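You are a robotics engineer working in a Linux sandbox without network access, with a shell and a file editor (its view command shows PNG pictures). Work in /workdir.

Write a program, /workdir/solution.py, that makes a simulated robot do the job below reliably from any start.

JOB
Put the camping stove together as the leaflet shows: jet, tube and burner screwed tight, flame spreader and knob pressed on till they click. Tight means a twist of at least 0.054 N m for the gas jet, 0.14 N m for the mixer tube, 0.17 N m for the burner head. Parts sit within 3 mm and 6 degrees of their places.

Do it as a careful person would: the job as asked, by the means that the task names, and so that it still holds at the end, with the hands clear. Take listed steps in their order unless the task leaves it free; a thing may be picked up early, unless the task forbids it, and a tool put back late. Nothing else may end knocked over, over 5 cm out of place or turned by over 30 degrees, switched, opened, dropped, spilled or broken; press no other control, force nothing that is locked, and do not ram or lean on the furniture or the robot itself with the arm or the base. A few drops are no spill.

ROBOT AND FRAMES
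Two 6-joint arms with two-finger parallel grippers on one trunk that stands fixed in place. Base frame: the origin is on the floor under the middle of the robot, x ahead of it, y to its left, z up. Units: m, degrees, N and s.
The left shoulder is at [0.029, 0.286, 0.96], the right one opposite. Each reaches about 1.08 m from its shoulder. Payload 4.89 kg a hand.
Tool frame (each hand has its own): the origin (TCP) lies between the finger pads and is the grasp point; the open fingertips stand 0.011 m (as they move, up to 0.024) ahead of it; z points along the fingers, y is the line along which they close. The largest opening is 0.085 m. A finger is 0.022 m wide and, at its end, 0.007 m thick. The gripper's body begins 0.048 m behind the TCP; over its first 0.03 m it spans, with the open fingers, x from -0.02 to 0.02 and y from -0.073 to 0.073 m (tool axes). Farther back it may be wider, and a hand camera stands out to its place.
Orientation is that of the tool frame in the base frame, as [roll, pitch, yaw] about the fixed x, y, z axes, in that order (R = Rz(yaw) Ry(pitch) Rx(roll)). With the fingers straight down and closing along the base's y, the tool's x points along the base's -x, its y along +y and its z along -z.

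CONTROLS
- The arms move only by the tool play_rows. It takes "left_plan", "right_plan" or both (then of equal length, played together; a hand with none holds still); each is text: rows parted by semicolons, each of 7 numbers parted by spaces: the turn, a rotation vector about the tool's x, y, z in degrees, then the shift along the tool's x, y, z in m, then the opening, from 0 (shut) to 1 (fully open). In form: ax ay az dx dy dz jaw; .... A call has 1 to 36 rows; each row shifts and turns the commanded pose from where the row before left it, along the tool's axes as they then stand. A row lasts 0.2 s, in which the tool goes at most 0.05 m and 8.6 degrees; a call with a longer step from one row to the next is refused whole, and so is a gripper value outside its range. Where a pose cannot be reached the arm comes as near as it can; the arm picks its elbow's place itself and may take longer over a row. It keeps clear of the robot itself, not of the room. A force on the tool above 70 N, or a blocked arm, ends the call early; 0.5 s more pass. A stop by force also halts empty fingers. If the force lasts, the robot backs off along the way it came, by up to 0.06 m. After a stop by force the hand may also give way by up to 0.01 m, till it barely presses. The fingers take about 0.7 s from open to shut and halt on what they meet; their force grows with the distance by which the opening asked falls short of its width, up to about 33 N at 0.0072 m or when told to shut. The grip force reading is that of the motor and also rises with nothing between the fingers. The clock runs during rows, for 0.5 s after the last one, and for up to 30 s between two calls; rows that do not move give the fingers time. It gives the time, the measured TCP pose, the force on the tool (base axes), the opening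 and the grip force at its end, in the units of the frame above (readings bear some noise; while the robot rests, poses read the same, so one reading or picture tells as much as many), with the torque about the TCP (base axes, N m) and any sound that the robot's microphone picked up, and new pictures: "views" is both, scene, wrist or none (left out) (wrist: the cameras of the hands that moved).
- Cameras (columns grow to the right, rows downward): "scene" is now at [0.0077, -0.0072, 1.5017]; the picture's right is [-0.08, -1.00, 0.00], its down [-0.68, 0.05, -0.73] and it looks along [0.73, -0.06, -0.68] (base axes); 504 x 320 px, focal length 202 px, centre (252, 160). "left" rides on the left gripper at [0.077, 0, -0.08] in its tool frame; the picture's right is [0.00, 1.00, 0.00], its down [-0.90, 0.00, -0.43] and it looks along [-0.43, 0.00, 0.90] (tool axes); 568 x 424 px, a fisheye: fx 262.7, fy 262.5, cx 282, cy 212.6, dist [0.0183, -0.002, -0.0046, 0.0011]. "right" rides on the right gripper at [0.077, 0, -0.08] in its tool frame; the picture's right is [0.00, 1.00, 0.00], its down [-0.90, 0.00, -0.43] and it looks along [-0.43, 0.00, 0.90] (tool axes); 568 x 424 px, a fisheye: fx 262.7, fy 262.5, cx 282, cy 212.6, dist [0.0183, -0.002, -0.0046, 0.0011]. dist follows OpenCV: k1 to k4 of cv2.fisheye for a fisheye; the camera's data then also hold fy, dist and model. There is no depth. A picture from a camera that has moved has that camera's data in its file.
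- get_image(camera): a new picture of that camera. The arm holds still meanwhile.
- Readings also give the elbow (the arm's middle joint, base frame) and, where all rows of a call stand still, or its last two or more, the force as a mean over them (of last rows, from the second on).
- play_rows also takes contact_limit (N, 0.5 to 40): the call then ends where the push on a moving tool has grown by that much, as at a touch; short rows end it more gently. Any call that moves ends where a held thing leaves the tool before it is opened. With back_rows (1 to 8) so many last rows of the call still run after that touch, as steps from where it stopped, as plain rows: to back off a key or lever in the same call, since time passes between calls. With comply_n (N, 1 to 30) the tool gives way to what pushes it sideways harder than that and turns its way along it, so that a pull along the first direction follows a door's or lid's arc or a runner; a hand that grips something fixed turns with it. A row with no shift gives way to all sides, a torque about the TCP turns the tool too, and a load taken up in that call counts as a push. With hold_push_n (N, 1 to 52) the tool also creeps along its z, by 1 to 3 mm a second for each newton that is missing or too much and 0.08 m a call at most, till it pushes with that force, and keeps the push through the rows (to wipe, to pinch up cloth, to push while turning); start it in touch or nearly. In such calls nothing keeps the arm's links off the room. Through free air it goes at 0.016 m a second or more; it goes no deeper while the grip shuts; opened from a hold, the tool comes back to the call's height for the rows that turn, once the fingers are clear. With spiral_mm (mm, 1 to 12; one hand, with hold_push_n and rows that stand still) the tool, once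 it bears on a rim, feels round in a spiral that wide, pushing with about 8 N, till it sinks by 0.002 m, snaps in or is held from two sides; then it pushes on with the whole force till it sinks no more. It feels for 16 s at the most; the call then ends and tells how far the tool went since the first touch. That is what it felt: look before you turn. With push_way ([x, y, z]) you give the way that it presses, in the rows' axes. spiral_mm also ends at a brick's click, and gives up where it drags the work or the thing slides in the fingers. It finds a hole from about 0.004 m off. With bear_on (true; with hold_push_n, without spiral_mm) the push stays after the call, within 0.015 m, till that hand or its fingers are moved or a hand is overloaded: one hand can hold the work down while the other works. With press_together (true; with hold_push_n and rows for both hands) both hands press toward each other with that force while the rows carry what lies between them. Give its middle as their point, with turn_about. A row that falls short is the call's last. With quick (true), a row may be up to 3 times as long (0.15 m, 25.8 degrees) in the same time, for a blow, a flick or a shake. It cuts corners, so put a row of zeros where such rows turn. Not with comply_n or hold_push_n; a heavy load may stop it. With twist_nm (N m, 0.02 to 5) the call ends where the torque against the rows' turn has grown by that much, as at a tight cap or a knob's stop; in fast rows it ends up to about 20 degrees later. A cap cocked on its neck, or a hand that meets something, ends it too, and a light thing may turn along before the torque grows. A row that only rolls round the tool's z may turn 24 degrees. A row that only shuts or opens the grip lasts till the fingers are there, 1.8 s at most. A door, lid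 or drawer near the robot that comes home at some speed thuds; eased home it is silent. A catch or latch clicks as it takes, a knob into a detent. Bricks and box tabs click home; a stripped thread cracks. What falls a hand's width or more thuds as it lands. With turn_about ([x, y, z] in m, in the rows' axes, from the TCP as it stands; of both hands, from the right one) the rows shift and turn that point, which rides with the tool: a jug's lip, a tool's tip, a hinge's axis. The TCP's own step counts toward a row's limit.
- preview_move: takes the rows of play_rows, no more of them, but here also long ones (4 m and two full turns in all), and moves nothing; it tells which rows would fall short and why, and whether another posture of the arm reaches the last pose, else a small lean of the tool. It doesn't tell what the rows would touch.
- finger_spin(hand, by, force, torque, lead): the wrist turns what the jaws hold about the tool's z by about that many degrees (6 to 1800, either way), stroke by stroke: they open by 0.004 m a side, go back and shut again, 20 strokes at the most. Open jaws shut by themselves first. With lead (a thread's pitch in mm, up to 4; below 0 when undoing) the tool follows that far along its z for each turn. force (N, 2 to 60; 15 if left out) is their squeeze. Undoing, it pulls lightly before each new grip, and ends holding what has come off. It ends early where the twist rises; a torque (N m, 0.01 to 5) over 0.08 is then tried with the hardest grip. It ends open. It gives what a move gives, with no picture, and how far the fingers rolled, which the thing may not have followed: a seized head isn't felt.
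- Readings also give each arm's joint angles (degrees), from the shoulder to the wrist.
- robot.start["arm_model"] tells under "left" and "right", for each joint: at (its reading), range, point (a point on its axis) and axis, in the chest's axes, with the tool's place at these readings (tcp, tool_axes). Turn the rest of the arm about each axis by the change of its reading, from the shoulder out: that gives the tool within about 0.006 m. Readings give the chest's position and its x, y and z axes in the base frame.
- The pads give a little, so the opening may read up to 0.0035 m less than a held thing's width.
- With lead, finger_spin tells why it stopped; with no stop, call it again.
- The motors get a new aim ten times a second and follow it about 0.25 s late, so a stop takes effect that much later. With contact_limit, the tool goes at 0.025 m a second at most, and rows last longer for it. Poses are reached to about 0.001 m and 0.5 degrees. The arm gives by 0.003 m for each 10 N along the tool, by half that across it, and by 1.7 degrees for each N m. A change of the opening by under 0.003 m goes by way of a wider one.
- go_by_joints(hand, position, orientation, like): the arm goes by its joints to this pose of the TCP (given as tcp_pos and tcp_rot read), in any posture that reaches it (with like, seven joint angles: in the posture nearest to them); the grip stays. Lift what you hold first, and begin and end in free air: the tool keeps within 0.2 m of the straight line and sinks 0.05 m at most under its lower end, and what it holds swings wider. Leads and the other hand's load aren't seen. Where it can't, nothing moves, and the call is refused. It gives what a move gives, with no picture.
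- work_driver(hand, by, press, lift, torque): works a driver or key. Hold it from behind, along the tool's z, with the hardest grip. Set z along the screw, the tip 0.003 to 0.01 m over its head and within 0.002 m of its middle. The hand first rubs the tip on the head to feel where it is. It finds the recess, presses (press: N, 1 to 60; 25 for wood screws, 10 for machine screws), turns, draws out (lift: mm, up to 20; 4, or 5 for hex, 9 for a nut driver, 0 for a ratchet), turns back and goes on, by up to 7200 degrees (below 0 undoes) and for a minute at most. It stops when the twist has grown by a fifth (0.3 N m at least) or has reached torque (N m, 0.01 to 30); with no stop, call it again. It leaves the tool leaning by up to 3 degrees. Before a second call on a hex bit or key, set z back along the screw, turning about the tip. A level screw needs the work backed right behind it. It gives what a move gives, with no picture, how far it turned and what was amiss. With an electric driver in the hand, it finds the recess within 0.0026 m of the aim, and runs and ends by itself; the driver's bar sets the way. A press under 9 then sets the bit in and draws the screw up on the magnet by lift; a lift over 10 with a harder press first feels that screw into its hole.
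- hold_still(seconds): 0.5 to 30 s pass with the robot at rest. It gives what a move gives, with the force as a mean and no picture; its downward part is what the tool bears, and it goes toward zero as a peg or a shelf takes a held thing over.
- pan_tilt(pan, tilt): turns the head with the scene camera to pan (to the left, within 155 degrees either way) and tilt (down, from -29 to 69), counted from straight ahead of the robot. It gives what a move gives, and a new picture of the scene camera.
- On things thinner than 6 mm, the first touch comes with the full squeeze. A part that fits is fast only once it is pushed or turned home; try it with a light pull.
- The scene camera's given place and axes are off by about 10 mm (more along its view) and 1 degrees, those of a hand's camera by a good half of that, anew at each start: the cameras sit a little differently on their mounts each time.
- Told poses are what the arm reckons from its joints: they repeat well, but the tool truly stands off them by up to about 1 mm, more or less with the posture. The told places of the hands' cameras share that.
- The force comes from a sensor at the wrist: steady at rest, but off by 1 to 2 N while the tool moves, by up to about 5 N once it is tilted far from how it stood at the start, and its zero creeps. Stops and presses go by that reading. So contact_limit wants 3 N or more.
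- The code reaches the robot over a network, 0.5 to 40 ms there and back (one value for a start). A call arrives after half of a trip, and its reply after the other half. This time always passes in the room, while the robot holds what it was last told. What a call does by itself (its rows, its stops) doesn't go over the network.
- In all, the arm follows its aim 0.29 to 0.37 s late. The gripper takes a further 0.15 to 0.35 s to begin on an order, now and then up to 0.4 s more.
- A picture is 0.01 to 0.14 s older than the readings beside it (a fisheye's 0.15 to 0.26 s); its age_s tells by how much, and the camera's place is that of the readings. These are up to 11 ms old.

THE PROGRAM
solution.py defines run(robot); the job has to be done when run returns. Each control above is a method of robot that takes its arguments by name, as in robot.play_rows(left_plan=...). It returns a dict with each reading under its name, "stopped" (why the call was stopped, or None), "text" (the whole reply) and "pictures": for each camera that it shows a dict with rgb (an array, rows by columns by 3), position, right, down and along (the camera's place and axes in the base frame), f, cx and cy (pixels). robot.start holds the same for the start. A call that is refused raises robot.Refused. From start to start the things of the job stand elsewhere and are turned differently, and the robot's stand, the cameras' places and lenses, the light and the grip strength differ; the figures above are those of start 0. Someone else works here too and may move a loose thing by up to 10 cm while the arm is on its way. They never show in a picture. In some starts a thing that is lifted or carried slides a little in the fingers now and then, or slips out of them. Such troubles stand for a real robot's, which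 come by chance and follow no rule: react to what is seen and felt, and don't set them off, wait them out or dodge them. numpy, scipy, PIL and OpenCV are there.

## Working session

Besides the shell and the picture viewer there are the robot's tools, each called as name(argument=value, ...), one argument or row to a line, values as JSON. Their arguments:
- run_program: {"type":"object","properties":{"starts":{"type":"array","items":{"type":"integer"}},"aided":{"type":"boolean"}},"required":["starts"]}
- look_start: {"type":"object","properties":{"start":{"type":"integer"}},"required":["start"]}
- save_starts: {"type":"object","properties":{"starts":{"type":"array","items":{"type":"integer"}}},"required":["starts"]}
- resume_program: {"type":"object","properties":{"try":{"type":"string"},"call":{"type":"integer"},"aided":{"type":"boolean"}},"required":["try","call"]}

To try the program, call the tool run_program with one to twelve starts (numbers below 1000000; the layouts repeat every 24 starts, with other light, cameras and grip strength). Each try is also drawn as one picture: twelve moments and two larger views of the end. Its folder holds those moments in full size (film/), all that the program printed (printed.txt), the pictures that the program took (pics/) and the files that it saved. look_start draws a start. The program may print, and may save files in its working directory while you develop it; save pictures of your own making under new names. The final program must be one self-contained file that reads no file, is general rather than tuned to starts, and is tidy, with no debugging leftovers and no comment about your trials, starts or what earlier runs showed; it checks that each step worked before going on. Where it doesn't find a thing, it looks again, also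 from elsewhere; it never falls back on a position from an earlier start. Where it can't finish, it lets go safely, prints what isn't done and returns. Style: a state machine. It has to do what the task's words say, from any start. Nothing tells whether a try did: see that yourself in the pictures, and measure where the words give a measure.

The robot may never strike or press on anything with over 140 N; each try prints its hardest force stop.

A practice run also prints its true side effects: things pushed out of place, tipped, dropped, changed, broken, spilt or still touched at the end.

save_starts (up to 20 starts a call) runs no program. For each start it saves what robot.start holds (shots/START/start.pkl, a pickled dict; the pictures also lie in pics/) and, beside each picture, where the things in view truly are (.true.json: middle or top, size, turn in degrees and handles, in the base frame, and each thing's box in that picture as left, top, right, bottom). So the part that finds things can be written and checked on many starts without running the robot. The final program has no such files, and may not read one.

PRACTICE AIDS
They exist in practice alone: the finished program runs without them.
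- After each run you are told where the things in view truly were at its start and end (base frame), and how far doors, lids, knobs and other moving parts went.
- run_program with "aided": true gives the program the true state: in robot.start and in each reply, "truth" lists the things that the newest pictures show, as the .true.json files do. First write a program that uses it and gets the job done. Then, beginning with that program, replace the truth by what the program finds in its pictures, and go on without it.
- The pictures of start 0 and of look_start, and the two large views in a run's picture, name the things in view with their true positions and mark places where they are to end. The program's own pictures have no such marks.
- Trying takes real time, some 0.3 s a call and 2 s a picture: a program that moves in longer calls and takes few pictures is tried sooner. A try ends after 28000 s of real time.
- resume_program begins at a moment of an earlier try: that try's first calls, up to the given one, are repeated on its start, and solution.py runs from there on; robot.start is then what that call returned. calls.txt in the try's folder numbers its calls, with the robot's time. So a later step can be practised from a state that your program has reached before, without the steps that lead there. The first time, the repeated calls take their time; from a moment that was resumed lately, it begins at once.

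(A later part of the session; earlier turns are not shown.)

run_program(
  starts=[19,11,1,16],
  aided=true,
)

```text
start 19: the program crashed; ended at 11 s after 5 calls; force stops 0; side effects: none; picture: runs/018_start19/film.png
truly, at the start (base frame, m): pot support middle [0.882, -0.111, 0.805], turned 180.0 degrees; pot support middle [0.882, -0.163, 0.805], turned 180.0 degrees; pot support middle [0.882, -0.215, 0.805], turned 180.0 degrees; priming dish middle [0.886, 0.167, 0.755], turned -125.0 degrees; wick ring middle [0.64, -0.121, 0.745], turned -24.0 degrees; air collar middle [0.673, 0.147, 0.747], turned -22.0 degrees; wind guard middle [0.932, 0.279, 0.749], turned -47.0 degrees; gas jet middle [0.724, 0.175, 0.76], turned -13.0 degrees; mixer tube middle [0.701, 0.074, 0.774], turned 54.0 degrees; burner head middle [0.786, -0.122, 0.766], turned -132.0 degrees; flame spreader middle [0.821, -0.295, 0.751], turned 95.0 degrees; valve knob middle [0.736, -0.196, 0.76], turned 81.0 degrees; stove base middle [0.824, 0.0, 0.77], turned -90.0 degrees; stove kit board middle [0.825, 0.0, 0.754], turned -90.0 degrees
truly, at the end (base frame, m): pot support middle [0.882, -0.111, 0.805], turned 180.0 degrees; pot support middle [0.882, -0.163, 0.805], turned 180.0 degrees; pot support middle [0.882, -0.215, 0.805], turned 180.0 degrees; priming dish middle [0.886, 0.167, 0.755], turned -125.0 degrees; wick ring middle [0.64, -0.121, 0.745], turned -24.0 degrees; air collar middle [0.673, 0.147, 0.747], turned -22.0 degrees; wind guard middle [0.932, 0.279, 0.749], turned -47.0 degrees; gas jet middle [0.724, 0.175, 0.76], turned -13.0 degrees; mixer tube middle [0.701, 0.074, 0.774], turned 54.0 degrees; burner head middle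 [0.786, -0.122, 0.766], turned -132.0 degrees; flame spreader middle [0.821, -0.295, 0.751], turned 95.0 degrees; valve knob middle [0.736, -0.196, 0.76], turned 81.0 degrees; stove base middle [0.824, 0.0, 0.77], turned -90.0 degrees; stove kit board middle [0.825, 0.0, 0.754], turned -90.0 degrees; door middle [0.2, -0.672, 0.999], turned to 0.0 degrees (shut 0.0, open 100.0); stove leaflet middle [1.091, -0.039, 0.873], turned -91.0 degrees
truly, parts that move: door turns from 0 (shut) to 100 (open) degrees: 0 at the start, 0 to 0 on the way, 0 at the end
Traceback (most recent call last):
  File "solution.py", line 1728, in run
    try: Job(Spy(robot)).run()
         ~~~~~~~~~~~~~~~~~~~^^
  File "solution.py", line 1356, in run
    state = state()
  File "solution.py", line 1692, in g
    try: return f(s)
                ~^^^
  File "solution.py", line 1382, in survey
    views += arm.look_round((-120 * way, 0, 120 * way))
             ~~~~~~~~~~~~~~^^^^^^^^^^^^^^^^^^^^^^^^^^^^
  File "solution.py", line 1005, in look_round
    views.append(self.look())
                 ~~~~~~~~~^^
  File "solution.py", line 1701, in g
    r=f(*a,**k)
  File "solution.py", line 997, in look
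    return View(self.reply['pictures'][self.name], self.pose().p, float(self.read('width')), self.mount)
                                                   ~~~~~~~~~^^
  File "solution.py", line 892, in pose
    return pose(self.read('tcp_pos') + self.offset, Rotation.from_euler('xyz', self.read('tcp_rot'), degrees=True).as_matrix())
                ~~~~~~~~~^^^^^^^^^^^
  File "solution.py", line 889, in read
    return np.array(self.reply[f'{self.name}_{what}'])
                    ~~~~~~~~~~^^^^^^^^^^^^^^^^^^^^^^^
KeyError: 'left_tcp_pos'

start 11: the program crashed; ended at 12 s after 5 calls; force stops 0; side effects: none; picture: runs/018_start11/film.png
truly, at the start (base frame, m): pot support middle [0.882, -0.211, 0.805], turned 180.0 degrees; pot support middle [0.882, -0.263, 0.805], turned 180.0 degrees; pot support middle [0.882, -0.315, 0.805], turned 180.0 degrees; priming dish middle [0.721, 0.027, 0.755], turned 136.0 degrees; wick ring middle [0.675, -0.123, 0.745], turned 138.0 degrees; air collar middle [0.834, 0.067, 0.758], turned 0.0 degrees; wind guard middle [0.9, 0.025, 0.76], turned -90.0 degrees; gas jet middle [0.748, 0.181, 0.749], turned 30.0 degrees; mixer tube middle [0.846, 0.183, 0.763], turned -51.0 degrees; burner head middle [0.804, -0.214, 0.766], turned 26.0 degrees; flame spreader middle [0.811, -0.393, 0.751], turned 154.0 degrees; valve knob middle [0.721, -0.344, 0.76], turned 107.0 degrees; stove base middle [0.824, -0.1, 0.77], turned -90.0 degrees; stove kit board middle [0.825, -0.1, 0.754], turned -90.0 degrees
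truly, at the end (base frame, m): pot support middle [0.882, -0.211, 0.805], turned 180.0 degrees; pot support middle [0.882, -0.315, 0.805], turned 180.0 degrees; priming dish middle [0.721, 0.027, 0.755], turned 136.0 degrees; wick ring middle [0.675, -0.123, 0.745], turned 138.0 degrees; air collar middle [0.834, 0.067, 0.758], turned 0.0 degrees; wind guard middle [0.9, 0.025, 0.76], turned -90.0 degrees; gas jet middle [0.748, 0.181, 0.749], turned 30.0 degrees; mixer tube middle [0.846, 0.183, 0.763], turned -51.0 degrees; burner head middle [0.804, -0.214, 0.766], turned 26.0 degrees; flame spreader middle [0.811, -0.393, 0.751], turned 154.0 degrees; valve knob middle [0.721, -0.344, 0.76], turned 107.0 degrees; stove base middle [0.824, -0.1, 0.77], turned -90.0 degrees; stove kit board middle [0.825, -0.1, 0.754], turned -90.0 degrees
Traceback (most recent call last):
  File "solution.py", line 1728, in run
    try: Job(Spy(robot)).run()
         ~~~~~~~~~~~~~~~~~~~^^
  File "solution.py", line 1356, in run
    state = state()
  File "solution.py", line 1692, in g
    try: return f(s)
                ~^^^
  File "solution.py", line 1382, in survey
    views += arm.look_round((-120 * way, 0, 120 * way))
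             ~~~~~~~~~~~~~~^^^^^^^^^^^^^^^^^^^^^^^^^^^^
  File "solution.py", line 1005, in look_round
    views.append(self.look())
                 ~~~~~~~~~^^
  File "solution.py", line 1701, in g
    r=f(*a,**k)
  File "solution.py", line 997, in look
    return View(self.reply['pictures'][self.name], self.pose().p, float(self.read('width')), self.mount)
                                                   ~~~~~~~~~^^
  File "solution.py", line 892, in pose
    return pose(self.read('tcp_pos') + self.offset, Rotation.from_euler('xyz', self.read('tcp_rot'), degrees=True).as_matrix())
                ~~~~~~~~~^^^^^^^^^^^
  File "solution.py", line 889, in read
    return np.array(self.reply[f'{self.name}_{what}'])
                    ~~~~~~~~~~^^^^^^^^^^^^^^^^^^^^^^^
KeyError: 'left_tcp_pos'

start 1: the program crashed; ended at 10 s after 5 calls; force stops 0; side effects: none; picture: runs/018_start1/film.png
truly, at the start (base frame, m): pot support middle [0.882, -0.213, 0.805], turned 180.0 degrees; pot support middle [0.882, -0.265, 0.805], turned 180.0 degrees; priming dish middle [0.685, -0.106, 0.752], turned 0.0 degrees; wick ring middle [0.681, 0.072, 0.751], turned -178.0 degrees; air collar middle [0.858, 0.21, 0.753], turned -164.0 degrees; wind guard middle [0.917, 0.131, 0.76], turned -160.0 degrees; gas jet middle [0.711, 0.239, 0.749], turned 54.0 degrees; mixer tube middle [0.679, 0.0, 0.763], turned 34.0 degrees; burner head middle [0.783, -0.169, 0.766], turned -143.0 degrees; flame spreader middle [0.733, -0.261, 0.762], turned -12.0 degrees; valve knob middle [0.681, -0.216, 0.749], turned -116.0 degrees
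truly, at the end (base frame, m): pot support middle [0.882, -0.161, 0.805], turned 180.0 degrees; pot support middle [0.882, -0.213, 0.805], turned 180.0 degrees; pot support middle [0.882, -0.265, 0.805], turned 180.0 degrees; priming dish middle [0.685, -0.106, 0.752], turned 0.0 degrees; wick ring middle [0.681, 0.072, 0.751], turned -178.0 degrees; air collar middle [0.858, 0.21, 0.753], turned -164.0 degrees; wind guard middle [0.917, 0.131, 0.76], turned -160.0 degrees; gas jet middle [0.711, 0.239, 0.749], turned 54.0 degrees; mixer tube middle [0.679, 0.0, 0.763], turned 34.0 degrees; burner head middle [0.783, -0.169, 0.766], turned -143.0 degrees; flame spreader middle [0.733, -0.261, 0.762], turned -12.0 degrees; valve knob middle [0.681, -0.216, 0.749], turned -116.0 degrees; stove base middle [0.824, -0.05, 0.77], turned -90.0 degrees; stove kit board middle [0.825, -0.05, 0.754], turned -90.0 degrees; door middle [0.2, -0.722, 0.999], turned to 0.0 degrees (shut 0.0, open 100.0); stove leaflet middle [1.091, -0.088, 0.873], turned -93.0 degrees
truly, parts that move: door turns from 0 (shut) to 100 (open) degrees: 0 at the start, 0 to 0 on the way, 0 at the end
Traceback (most recent call last):
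  File "solution.py", line 1728, in run
    try: Job(Spy(robot)).run()
         ~~~~~~~~~~~~~~~~~~~^^
  File "solution.py", line 1356, in run
    state = state()
  File "solution.py", line 1692, in g
    try: return f(s)
                ~^^^
  File "solution.py", line 1382, in survey
    views += arm.look_round((-120 * way, 0, 120 * way))
             ~~~~~~~~~~~~~~^^^^^^^^^^^^^^^^^^^^^^^^^^^^
  File "solution.py", line 1005, in look_round
    views.append(self.look())
                 ~~~~~~~~~^^
  File "solution.py", line 1701, in g
    r=f(*a,**k)
  File "solution.py", line 997, in look
    return View(self.reply['pictures'][self.name], self.pose().p, float(self.read('width')), self.mount)
                                                   ~~~~~~~~~^^
  File "solution.py", line 892, in pose
    return pose(self.read('tcp_pos') + self.offset, Rotation.from_euler('xyz', self.read('tcp_rot'), degrees=True).as_matrix())
                ~~~~~~~~~^^^^^^^^^^^
  File "solution.py", line 889, in read
    return np.array(self.reply[f'{self.name}_{what}'])
                    ~~~~~~~~~~^^^^^^^^^^^^^^^^^^^^^^^
KeyError: 'left_tcp_pos'

start 16: the program crashed; ended at 11 s after 5 calls; force stops 0; side effects: none; picture: runs/018_start16/film.png
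truly, at the start (base frame, m): pot support middle [0.882, -0.111, 0.805], turned 180.0 degrees; pot support middle [0.882, -0.163, 0.805], turned 180.0 degrees; pot support middle [0.882, -0.215, 0.805], turned 180.0 degrees; priming dish middle [0.844, 0.352, 0.744], turned 51.0 degrees; wick ring middle [0.704, -0.009, 0.756], turned 119.0 degrees; air collar middle [0.83, -0.101, 0.758], turned 79.0 degrees; wind guard middle [0.728, 0.289, 0.749], turned 8.0 degrees; gas jet middle [0.681, 0.038, 0.749], turned -44.0 degrees; mixer tube middle [0.931, 0.156, 0.774], turned -132.0 degrees; burner head middle [0.858, -0.269, 0.755], turned 92.0 degrees; flame spreader middle [0.737, -0.274, 0.751], turned -52.0 degrees; valve knob middle [0.948, -0.157, 0.76], turned -143.0 degrees
truly, at the end (base frame, m): pot support middle [0.882, -0.111, 0.805], turned 180.0 degrees; pot support middle [0.882, -0.163, 0.805], turned 180.0 degrees; pot support middle [0.882, -0.215, 0.805], turned 180.0 degrees; priming dish middle [0.844, 0.352, 0.744], turned 51.0 degrees; wick ring middle [0.704, -0.009, 0.756], turned 119.0 degrees; air collar middle [0.83, -0.101, 0.758], turned 79.0 degrees; wind guard middle [0.728, 0.289, 0.749], turned 8.0 degrees; gas jet middle [0.681, 0.038, 0.749], turned -44.0 degrees; mixer tube middle [0.931, 0.156, 0.774], turned -132.0 degrees; burner head middle [0.858, -0.269, 0.755], turned 92.0 degrees; flame spreader middle [0.737, -0.274, 0.751], turned -52.0 degrees; valve knob middle [0.948, -0.157, 0.76], turned -143.0 degrees; stove base middle [0.824, 0.0, 0.77], turned -90.0 degrees; stove kit board middle [0.825, 0.0, 0.754], turned -90.0 degrees; stove leaflet middle [1.087, 0.001, 0.873], turned -88.0 degrees; door middle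 [0.2, -0.672, 0.999], turned to 0.0 degrees (shut 0.0, open 100.0)
truly, parts that move: door turns from 0 (shut) to 100 (open) degrees: 0 at the start, 0 to 0 on the way, 0 at the end
Traceback (most recent call last):
  File "solution.py", line 1728, in run
    try: Job(Spy(robot)).run()
         ~~~~~~~~~~~~~~~~~~~^^
  File "solution.py", line 1356, in run
    state = state()
  File "solution.py", line 1692, in g
    try: return f(s)
                ~^^^
  File "solution.py", line 1382, in survey
    views += arm.look_round((-120 * way, 0, 120 * way))
             ~~~~~~~~~~~~~~^^^^^^^^^^^^^^^^^^^^^^^^^^^^
  File "solution.py", line 1005, in look_round
    views.append(self.look())
                 ~~~~~~~~~^^
  File "solution.py", line 1701, in g
    r=f(*a,**k)
  File "solution.py", line 997, in look
    return View(self.reply['pictures'][self.name], self.pose().p, float(self.read('width')), self.mount)
                                                   ~~~~~~~~~^^
  File "solution.py", line 892, in pose
    return pose(self.read('tcp_pos') + self.offset, Rotation.from_euler('xyz', self.read('tcp_rot'), degrees=True).as_matrix())
                ~~~~~~~~~^^^^^^^^^^^
  File "solution.py", line 889, in read
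    return np.array(self.reply[f'{self.name}_{what}'])
                    ~~~~~~~~~~^^^^^^^^^^^^^^^^^^^^^^^
KeyError: 'left_tcp_pos'
```

```bash
cd /workdir; ls; ls dev; wc -l dev/*.py; cat dev/build.sh
```

```text
__pycache__
dev
pics
runs
shots
solution.py
start0
tab.py
ba0.py
base0.py
build.sh
cam.py
debug.py
e1.py
e2.py
e3.py
e4.py
e5.py
e5lib.py
e6.py
e7.py
e8.py
he0.npy
head.py
job.py
kit.py
l.sh
lib.py
motion.py
plan.py
ref
refcal.py
see.py
shapes.py
t1.py
t10.py
t2.py
t3.py
t3s.py
t4.py
t5.py
t6.py
t7.py
t8.py
t9.py
tp.py
view.py
zfix.py
    25 dev/ba0.py
    53 dev/base0.py
    68 dev/cam.py
    72 dev/debug.py
    28 dev/e1.py
    40 dev/e2.py
    39 dev/e3.py
    69 dev/e4.py
    87 dev/e5.py
    81 dev/e5lib.py
    12 dev/e6.py
    48 dev/e7.py
    60 dev/e8.py
    62 dev/head.py
   331 dev/job.py
   131 dev/kit.py
    65 dev/lib.py
   157 dev/motion.py
   302 dev/plan.py
    58 dev/refcal.py
   354 dev/see.py
   191 dev/shapes.py
    17 dev/t1.py
    17 dev/t10.py
    19 dev/t2.py
    23 dev/t3.py
     6 dev/t3s.py
     8 dev/t4.py
    26 dev/t5.py
    14 dev/t6.py
    12 dev/t7.py
    26 dev/t8.py
    12 dev/t9.py
    38 dev/tp.py
   130 dev/view.py
    15 dev/zfix.py
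  2696 total
cd /workdir/dev; cat head.py shapes.py kit.py view.py see.py motion.py plan.py job.py $1 > ../solution.py; python -m py_compile ../solution.py && wc -l ../solution.py
```

```bash
cd /workdir/dev; cat head.py shapes.py kit.py
```

```text
"""Puts the camping stove together: finds each part with the hands' cameras, fits it by touch and checks it."""
from copy import copy
from dataclasses import dataclass, replace
from functools import cache

import cv2
import numpy as np
from scipy.spatial.transform import Rotation

MM = 0.001
UP = np.array([0.0, 0.0, 1.0])


class Trouble(Exception):
    """A step went otherwise than planned."""


def unit(v):
    return v / np.maximum(np.linalg.norm(v, axis=-1, keepdims=True), 1e-12)


def dot(a, b):
    return np.sum(a * b, axis=-1)


def ramp(value, low, high):
    return np.clip((value - low) / (high - low), 0, 1)


def best_of(scored):
    return max(scored, key=lambda entry: entry[0], default=(-np.inf, None))


def heading(degrees):
    angle = np.radians(degrees)
    return np.stack([np.cos(angle), np.sin(angle), 0 * angle], axis=-1)


def bearing(v):
    return np.degrees(np.arctan2(v[..., 1], v[..., 0]))


def angle_between(a, b):
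    return np.degrees(np.arccos(np.clip(dot(a, b), -1, 1)))


def spin(degrees, about='z'):
    return Rotation.from_rotvec(np.multiply.outer(degrees, np.eye(3)['xyz'.index(about)]), degrees=True).as_matrix()


def turn_of(R):
    return Rotation.from_matrix(R).as_rotvec(degrees=True)


def axes_along(z):
    """Axes whose z points this way."""
    x = unit(np.cross(z, (0.6, 0.64, 0.48)))
    return np.column_stack([x, np.cross(z, x), z])


def disc(radius):
    return cv2.getStructuringElement(cv2.MORPH_ELLIPSE, (2 * radius + 1,) * 2)


# ---------------------------------------------------------------- shapes

RASTER = 0.1


def along(a, b, gap):
    """Evenly spread points between a and b."""
    count = max(int(round(np.linalg.norm(np.subtract(b, a)) / gap)), 1)
    return a + np.outer((np.arange(count) + 0.5) / count, np.subtract(b, a))


def box(x0, x1, y0, y1):
    return [(x0, y0), (x1, y0), (x1, y1), (x0, y1)]


def lifted(flat, z):
    return np.column_stack([flat, np.broadcast_to(z, len(flat))])


class Solid:
    """A body made from a flat outline, set at a place in its shape. Lengths are in mm."""

    def __init__(self, outlines, at, turn):
        self.outlines = [np.array(outline, float) for outline in outlines]
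        self.at, self.turn = np.array(at, float), np.eye(3) if turn is None else turn
        self.sides = [(a, b) for o in self.outlines for a, b in zip(o, np.roll(o, -1, axis=0))]
        self.corner = self.outlines[0].min(axis=0) - 1
        size = ((self.outlines[0].max(axis=0) + 1 - self.corner) / RASTER).astype(int)
        drawing = np.zeros(size[::-1], np.uint8)
        cv2.fillPoly(drawing, [np.int32((o - self.corner) / RASTER) for o in self.outlines], 1)
        self.core = cv2.erode(drawing, np.ones((5, 5))).T > 0

    def placed(self, where):
        solid = copy(self)
        solid.at, solid.turn = where.world(self.at * MM) / MM, where.R @ self.turn
        return solid

    def within(self, u, v):
        i = np.clip((u - self.corner[0]) / RASTER, 0, self.core.shape[0] - 1).astype(int)
        j = np.clip((v - self.corner[1]) / RASTER, 0, self.core.shape[1] - 1).astype(int)
        return self.core[i, j]


class Spun(Solid):
    """A turned body, given by its section (radius, height)."""

    def __init__(self, section, at=(0, 0, 0), turn=None):
        super().__init__([section], at, turn)

    def holds(self, p):
        return self.within(np.maximum(np.hypot(p[..., 0], p[..., 1]), 0.4), p[..., 2])

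    @staticmethod
    def circle(r, z, gap):
        count = max(int(2 * np.pi * r / gap), 8)
        ring = np.exp(2j * np.pi * (np.arange(count) + 0.5) / count)
        return lifted(r * np.column_stack([ring.real, ring.imag]), z), lifted(np.column_stack([-ring.imag, ring.real]), 0)

    def edges(self, eye, gap):
        for (before, _), ((r, z), after) in zip(self.sides[-1:] + self.sides, self.sides):
            (dr, dz), length = unit(after - (r, z)), np.linalg.norm(after - (r, z))
            if r > 0 and unit((r, z) - before) @ (dr, dz) < 0.93:
                yield self.circle(r, z, gap)
            cosine = (r * dz + (eye[2] - z) * dr) / (dz * np.hypot(eye[0], eye[1]) + 1e-9)
            if abs(cosine) < 1 and max(r, after[0]) > 0 and length > gap / 2:
                for angle in bearing(eye) + np.degrees(np.arccos(cosine)) * np.array([1, -1]):
                    line = along((r, z), after, gap) @ [heading(angle), UP]
                    yield line, np.tile(dr * heading(angle) + dz * UP, (len(line), 1))

    def skin(self, gap):
        return np.vstack([self.circle(r, z, gap)[0] for a, b in self.sides for r, z in [a, *along(a, b, gap)]])


class Slab(Solid):
    """A flat outline, perhaps with a hole, drawn out between two heights."""

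    def __init__(self, outline, low, high, hole=None, at=(0, 0, 0), turn=None):
        super().__init__([outline] + ([hole] if hole else []), at, turn)
        self.low, self.high = low, high

    def holds(self, p):
        return self.within(p[..., 0], p[..., 1]) & (p[..., 2] > self.low + 0.2) & (p[..., 2] < self.high - 0.2)

    def edges(self, eye, gap):
        for a, b in self.sides:
            corners = np.array([(*b, self.low), (*a, self.low), (*a, self.high), (*b, self.high)])
            for start, end in zip(corners, corners[1:]):
                line = along(start, end, gap)
                yield line, np.tile(unit(end - start), (len(line), 1))

    def skin(self, gap):
        rim = np.vstack([[a, *along(a, b, gap)] for a, b in self.sides])
        face = (np.argwhere(self.core[::int(gap / RASTER), ::int(gap / RASTER)]) * int(gap / RASTER) * RASTER + self.corner)
        walls = [lifted(rim, z) for z in np.linspace(self.low, self.high, int((self.high - self.low) / gap) + 2)]
        return np.vstack(walls + [lifted(face, self.low), lifted(face, self.high)])


def rod(radius, low, high, **place):
    return Spun([(0, low), (radius, low), (radius, high), (0, high)], **place)


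def ring(inner, outer, low, high, **place):
    return Spun([(inner, low), (outer, low), (outer, high), (inner, high)], **place)


class Shape:
    """Solids joined into one body; `covers` take up room but lend no edges. It answers in metres."""

    RAY = np.concatenate([[0], np.arange(0.5, 12, 1), np.arange(12, 70, 1.7)])
    material = None

    def __init__(self, *solids, covers=()):
        self.solids, self.bulk = solids, (*solids, *covers)

    def holds(self, p):
        return np.any([s.holds((p / MM - s.at) @ s.turn) for s in self.bulk], axis=0)

    def hides(self, p, eye):
        return self.holds(p[:, None] + unit(eye - p)[:, None] * self.RAY[:, None] * MM).any(axis=1)

    def edges(self, eye, gap):
        """Points and directions of the edges that show from `eye`."""
        lines = [((p @ s.turn.T + s.at) * MM, t @ s.turn.T)
                 for s in self.solids for p, t in s.edges((eye / MM - s.at) @ s.turn, gap / MM)]
        points, tangents = map(np.vstack, zip(*lines))
        shown = ~self.hides(points, eye) & (np.abs(dot(unit(eye - points), tangents)) < 0.95)
        return points[shown], tangents[shown]

    @cache
    def skin(self, gap):
        """Points all over the surface."""
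        return np.vstack([(s.skin(gap / MM) @ s.turn.T + s.at) * MM for s in self.bulk])


class Wire:
    """Straight edges (mm) that always show."""

    def __init__(self, lines, gap):
        pieces = [(along(np.array(a, float), b, gap) * MM, unit(np.subtract(b, a))) for a, b in lines]
        self.points = np.vstack([p for p, _ in pieces])
        self.tangents = np.vstack([np.tile(t, (len(p), 1)) for p, t in pieces])

    def edges(self, eye, gap):
        return self.points, self.tangents


class Thing:
    """A shape at a place. Without a shape it is just a pose."""

    def __init__(self, shape, p=(0, 0, 0), R=np.eye(3)):
        self.shape, self.p, self.R = shape, np.array(p, float), R

    def __getitem__(self, index):
        """One or some of many poses."""
        return Thing(self.shape, self.p[index], self.R[index])

    @property
    def axis(self):
        return self.R[..., 2]

    @property
    def middle(self):
        return self.world(self.shape.middle)

    def world(self, points):
        return points @ self.R.T + self.p

    def local(self, points):
        return (points - self.p) @ self.R

    def carry(self, thing):
        """Where a thing is whose place is given in this one's frame."""
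        return Thing(thing.shape, self.world(thing.p), self.R @ thing.R)

    def see(self, thing):
        """A thing's place in this one's frame."""
        return Thing(thing.shape, self.local(thing.p), self.R.T @ thing.R)

    def moved(self, shift=0, turn=(0, 0, 0), about=None):
        """A copy, turned (degrees) about a point or its own origin, and shifted."""
        about, R = self.p if about is None else about, Rotation.from_rotvec(turn, degrees=True).as_matrix()
        return Thing(self.shape, about + R @ (self.p - about) + shift, R @ self.R)

    def skin(self, gap):
        return self.world(self.shape.skin(gap))


def pose(p, R):
    return Thing(None, p, R)


# ---------------------------------------------------------------- the gripper and the kit (drawn in mm)

FULL_OPENING = 0.0852


def finger_reach(width):
    """How far the fingertips stand ahead of the TCP at this opening."""
    return np.sqrt(0.05715 ** 2 - (width / 2 - 0.0053) ** 2) - 0.0324


@cache
def gripper_pieces(opening):
    """Two fingers and their two linkages, at an opening in mm."""
    half, tip = opening / 2, finger_reach(opening * MM) / MM
    finger = [(half, tip), (half + 7, tip), (half + 13, tip - 8), (half + 13, tip - 38), (half, tip - 38)]
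    links = [(half - 2, tip - 34), (half + 32, tip - 42), (half + 32, tip - 58), (55, -80), (0, -80), (0, -60)]
    flat = np.array([[0, 0, 1], [1, 0, 0], [0, 1, 0]])
    return [Shape(Slab(np.multiply(outline, (side, 1)), -thick, thick, turn=flat))
            for outline, thick in ((finger, 11), (links, 19.5)) for side in (1, -1)]


WRIST = Shape(rod(39, -190, -100), Slab(box(-31, 31, -37, 37), -100, -79),
              Slab(box(30, 100, -18, 18), -125, -84), Slab(box(-55, -30, -25, 25), -123, -83))
OPEN_FINGERS = Wire([(np.multiply(a, (1, side, 1)), np.multiply(b, (1, side, 1))) for side in (1, -1) for a, b in [
    ((11, 40, 7.8), (11, 48, 7.8)), ((11, 44.1, 6), (11, 44.1, -22)), ((11, 49.1, 6), (11, 49.1, 1)),
    ((-11, 42.9, 5), (-11, 42.9, -22)), ((7, 42.6, 10.6), (-7, 42.6, 10.6))]], 0.5)

BOARD_THICKNESS, BOARD_HALF, MAT_HALF = 0.011, np.array([0.13, 0.25]), np.array([0.126, 0.246])
MAT_CORNERS = lifted(np.array(box(-1, 1, -1, 1)) * MAT_HALF / MM, 0)
MAT = Wire(zip(MAT_CORNERS, np.roll(MAT_CORNERS, -1, axis=0)), 4)
PEGS = Shape(ring(2.6, 7.1, 0, 11.2, at=(0, 205, 0)), rod(6.9, 0, 8.2, at=(0, 130, 0)),
             rod(6.9, 0, 8.2, at=(-75, -110, 0)), ring(2.7, 8.1, 0, 11.2, at=(-75, -175, 0)))
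HOLDER_PLACES = np.array([(45, -110, 0), (45, -162, 0), (45, -214, 0)])
HOLDERS = Shape(*[Slab(box(-9.8, 9.8, -5.8, 5.8), 0, 17.3, box(-6.6, 6.6, -2, 2), at=at) for at in HOLDER_PLACES])
LEAFLET = Shape(Slab([(-3, 0), (193, 0), (193, 265), (170, 265), (-3, 6)], -220, 220, turn=spin(90, 'x')))
BASE = Shape(
    Spun([(0, 0), (24.9, 0), (24.9, 14.7), (9.6, 15), (9.6, 29), (7.2, 31.5), (7.2, 37.6), (3.1, 37.6), (3.1, 28), (0, 28)]),
    *[Slab(box(15, 75.7, -8.6, 8.6), 3.3, 9.8, turn=spin(a)) for a in (0, 120, 240)],
    *[Slab(box(48.2, 67.8, -5.7, 5.7), 9, 30.7, box(51.6, 64.4, -1.6, 1.6), turn=spin(a)) for a in (0, 120, 240)],
    rod(4.7, 20, 72, at=(0, 0, 10), turn=spin(-90, 'y')), Slab(box(-87.1, -68.8, -9, 9), 2, 18),
    rod(4.1, 5, 30, at=(-78, 0, 10), turn=spin(90, 'x')), rod(2.6, 17, 34, at=(-78, 0, 0)))


class Part(Shape):
    """A part of the stove, standing on the origin.

    The pads take it at `width` less `squeeze`, between the heights of `band`. `usual` is the score that a good
    picture of it earns, and `lying` the tilt at which it rests on its side.
    """

    def __init__(self, name, material, solid, width, band, usual, lying=90, squeeze=7.5):
        super().__init__(solid)
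        self.name, self.material, self.usual, self.lying = name, material, usual, lying
        self.round = isinstance(solid, Spun)
        self.width, self.band, self.squeeze = width * MM, np.array(band) * MM, squeeze * MM
        self.outline = solid.outlines[0] * MM
        self.radius, self.height = self.outline.max(axis=0)
        self.middle = self.height / 2 * UP
        self.span = np.linalg.norm(self.outline - (0, self.height / 2), axis=1).max()

    def drop(self, axes):
        """How far the lowest point lies under the middle, for these directions of the axis."""
        r, z = self.outline.T
        return np.max(np.hypot(axes[..., :1], axes[..., 1:2]) * r - axes[..., 2:] * (z - self.height / 2), axis=-1)

    def posed(self, middle, axis):
        return Thing(self, middle - self.height / 2 * axis, axes_along(axis))


DISH = Part('priming dish', 'brass', Spun([(10.35, 0.3), (23.9, 0.8), (24.1, 8.6), (21.85, 8.6), (22.1, 1.6), (10.35, 1.9)]),
            width=48, band=(1.5, 8.6), usual=0.75, lying=75)
WICK = Part('wick ring', 'white', ring(10.4, 18.2, 0, 9), width=36.6, band=(1.5, 9), usual=0.72, squeeze=5)
JET = Part('gas jet', 'brass', Spun([(0, 0.5), (2.8, 0.5), (2.8, 6), (6.4, 6), (6.4, 15), (3.6, 16.5), (3, 18), (0, 18.5)]),
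           width=12.6, band=(7, 15.5), usual=0.5)
TUBE = Part('mixer tube', 'steel', Spun([(7.8, 0), (14, 0), (14, 2.8), (10.85, 2.8), (10.9, 30.6), (7.9, 34.5), (7.3, 45.7),
                                         (4.85, 45.7), (4.85, 29), (7.8, 25)]), width=22, band=(16, 30), usual=0.37, lying=96)
COLLAR = Part('air collar', 'red', Spun([(11.25, 0.4), (14.5, 0), (14.5, 13), (11.25, 12.6)]), width=29.6, band=(3, 13), usual=0.78)
GUARD = Part('wind guard', 'black', Spun([(8.4, 0.4), (16, 0.6), (23, 3.3), (28.7, 7.7), (28.7, 17.2), (27.3, 17.4), (27.3, 9),
                                          (21.5, 4.6), (15, 2.1), (8.4, 1.1)]), width=57.2, band=(7.7, 17.2), usual=0.69, lying=65)
BURNER = Part('burner head', 'brass', Spun([(7, 0), (12, 0), (12.3, 7), (18.4, 15), (18.3, 29.3), (2.9, 28.6), (2.9, 20), (7, 12)]),
              width=37, band=(17, 29), usual=0.58)
SPREADER = Part('flame spreader', 'steel', Spun([(0, 0), (2.6, 0), (2.6, 9), (5.5, 9), (5.5, 11.7), (15, 11.7), (15, 19.5), (0, 22)]),
                width=30, band=(11.7, 19.5), usual=0.45)
KNOB = Part('valve knob', 'blue', Spun([(3, 1), (12.5, 1), (12.7, 15), (7, 17.2), (0, 17.7), (0, 11), (3, 11)]),
            width=25.4, band=(5, 15), usual=0.6)
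SUPPORT = Part('pot support', 'steel', Slab([(-6, 0), (6, 0), (6, 77), (8, 83), (34, 99), (34, 108), (-10, 108), (-10, 20), (-6, 20)],
                                            -1.5, 1.5, turn=spin(90, 'x')), width=3, band=(88, 106), usual=0.3)
ROUND_PARTS = DISH, WICK, JET, TUBE, COLLAR, GUARD, BURNER, SPREADER, KNOB


@dataclass(frozen=True)
class Step:
    """One step of the leaflet. Heights are those of the part's foot over the base's, in mm."""

    part: Part
    seat: float         # where it ends
    loose: float        # where it rests before it is screwed or pressed home
    stuck: float        # the lowest that it gets while it is off its place
    rim: float          # the highest that it may touch
    twist: float = 0    # N m to tighten it with, well over what is asked
    clicks: bool = False
    out: float = 0      # mm from the post ...
    way: float = 0      # ... in this direction

    def place(self, height):
        """The part in the base's frame."""
        return Thing(self.part, (self.out * heading(self.way) + height * UP) * MM, spin(self.way + 180))


THREAD_TURN = 1080
STEPS = (
    Step(DISH, 15.3, 15.3, stuck=24, rim=38),
    Step(WICK, 17.5, 23.5, stuck=29, rim=38),
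    Step(JET, 32, 34, stuck=37.6, rim=38, twist=0.11),
    Step(TUBE, 30, 33, stuck=40, rim=51, twist=0.23),
    Step(COLLAR, 33, 33, stuck=42, rim=77),
    Step(GUARD, 62.5, 63.5, stuck=72, rim=80),
    Step(BURNER, 64.3, 67, stuck=73, rim=78, twist=0.28),
    Step(SPREADER, 85, 86, stuck=92, rim=95, clicks=True),
    Step(KNOB, 23, 24, stuck=32, rim=35, clicks=True, out=78, way=180),
    *(Step(SUPPORT, 11, 11, stuck=20, rim=32, out=58, way=way) for way in (0, 120, 240)))


@cache
def stove_shape(steps):
    """The base with these steps done. Parts that keep some play lend no edges."""
    solids = {step: step.part.solids[0].placed(step.place(step.seat)) for step in steps}
    return Shape(*BASE.solids, *(solids[step] for step in steps if step.twist),
                 covers=[solids[step] for step in steps if not step.twist])
```

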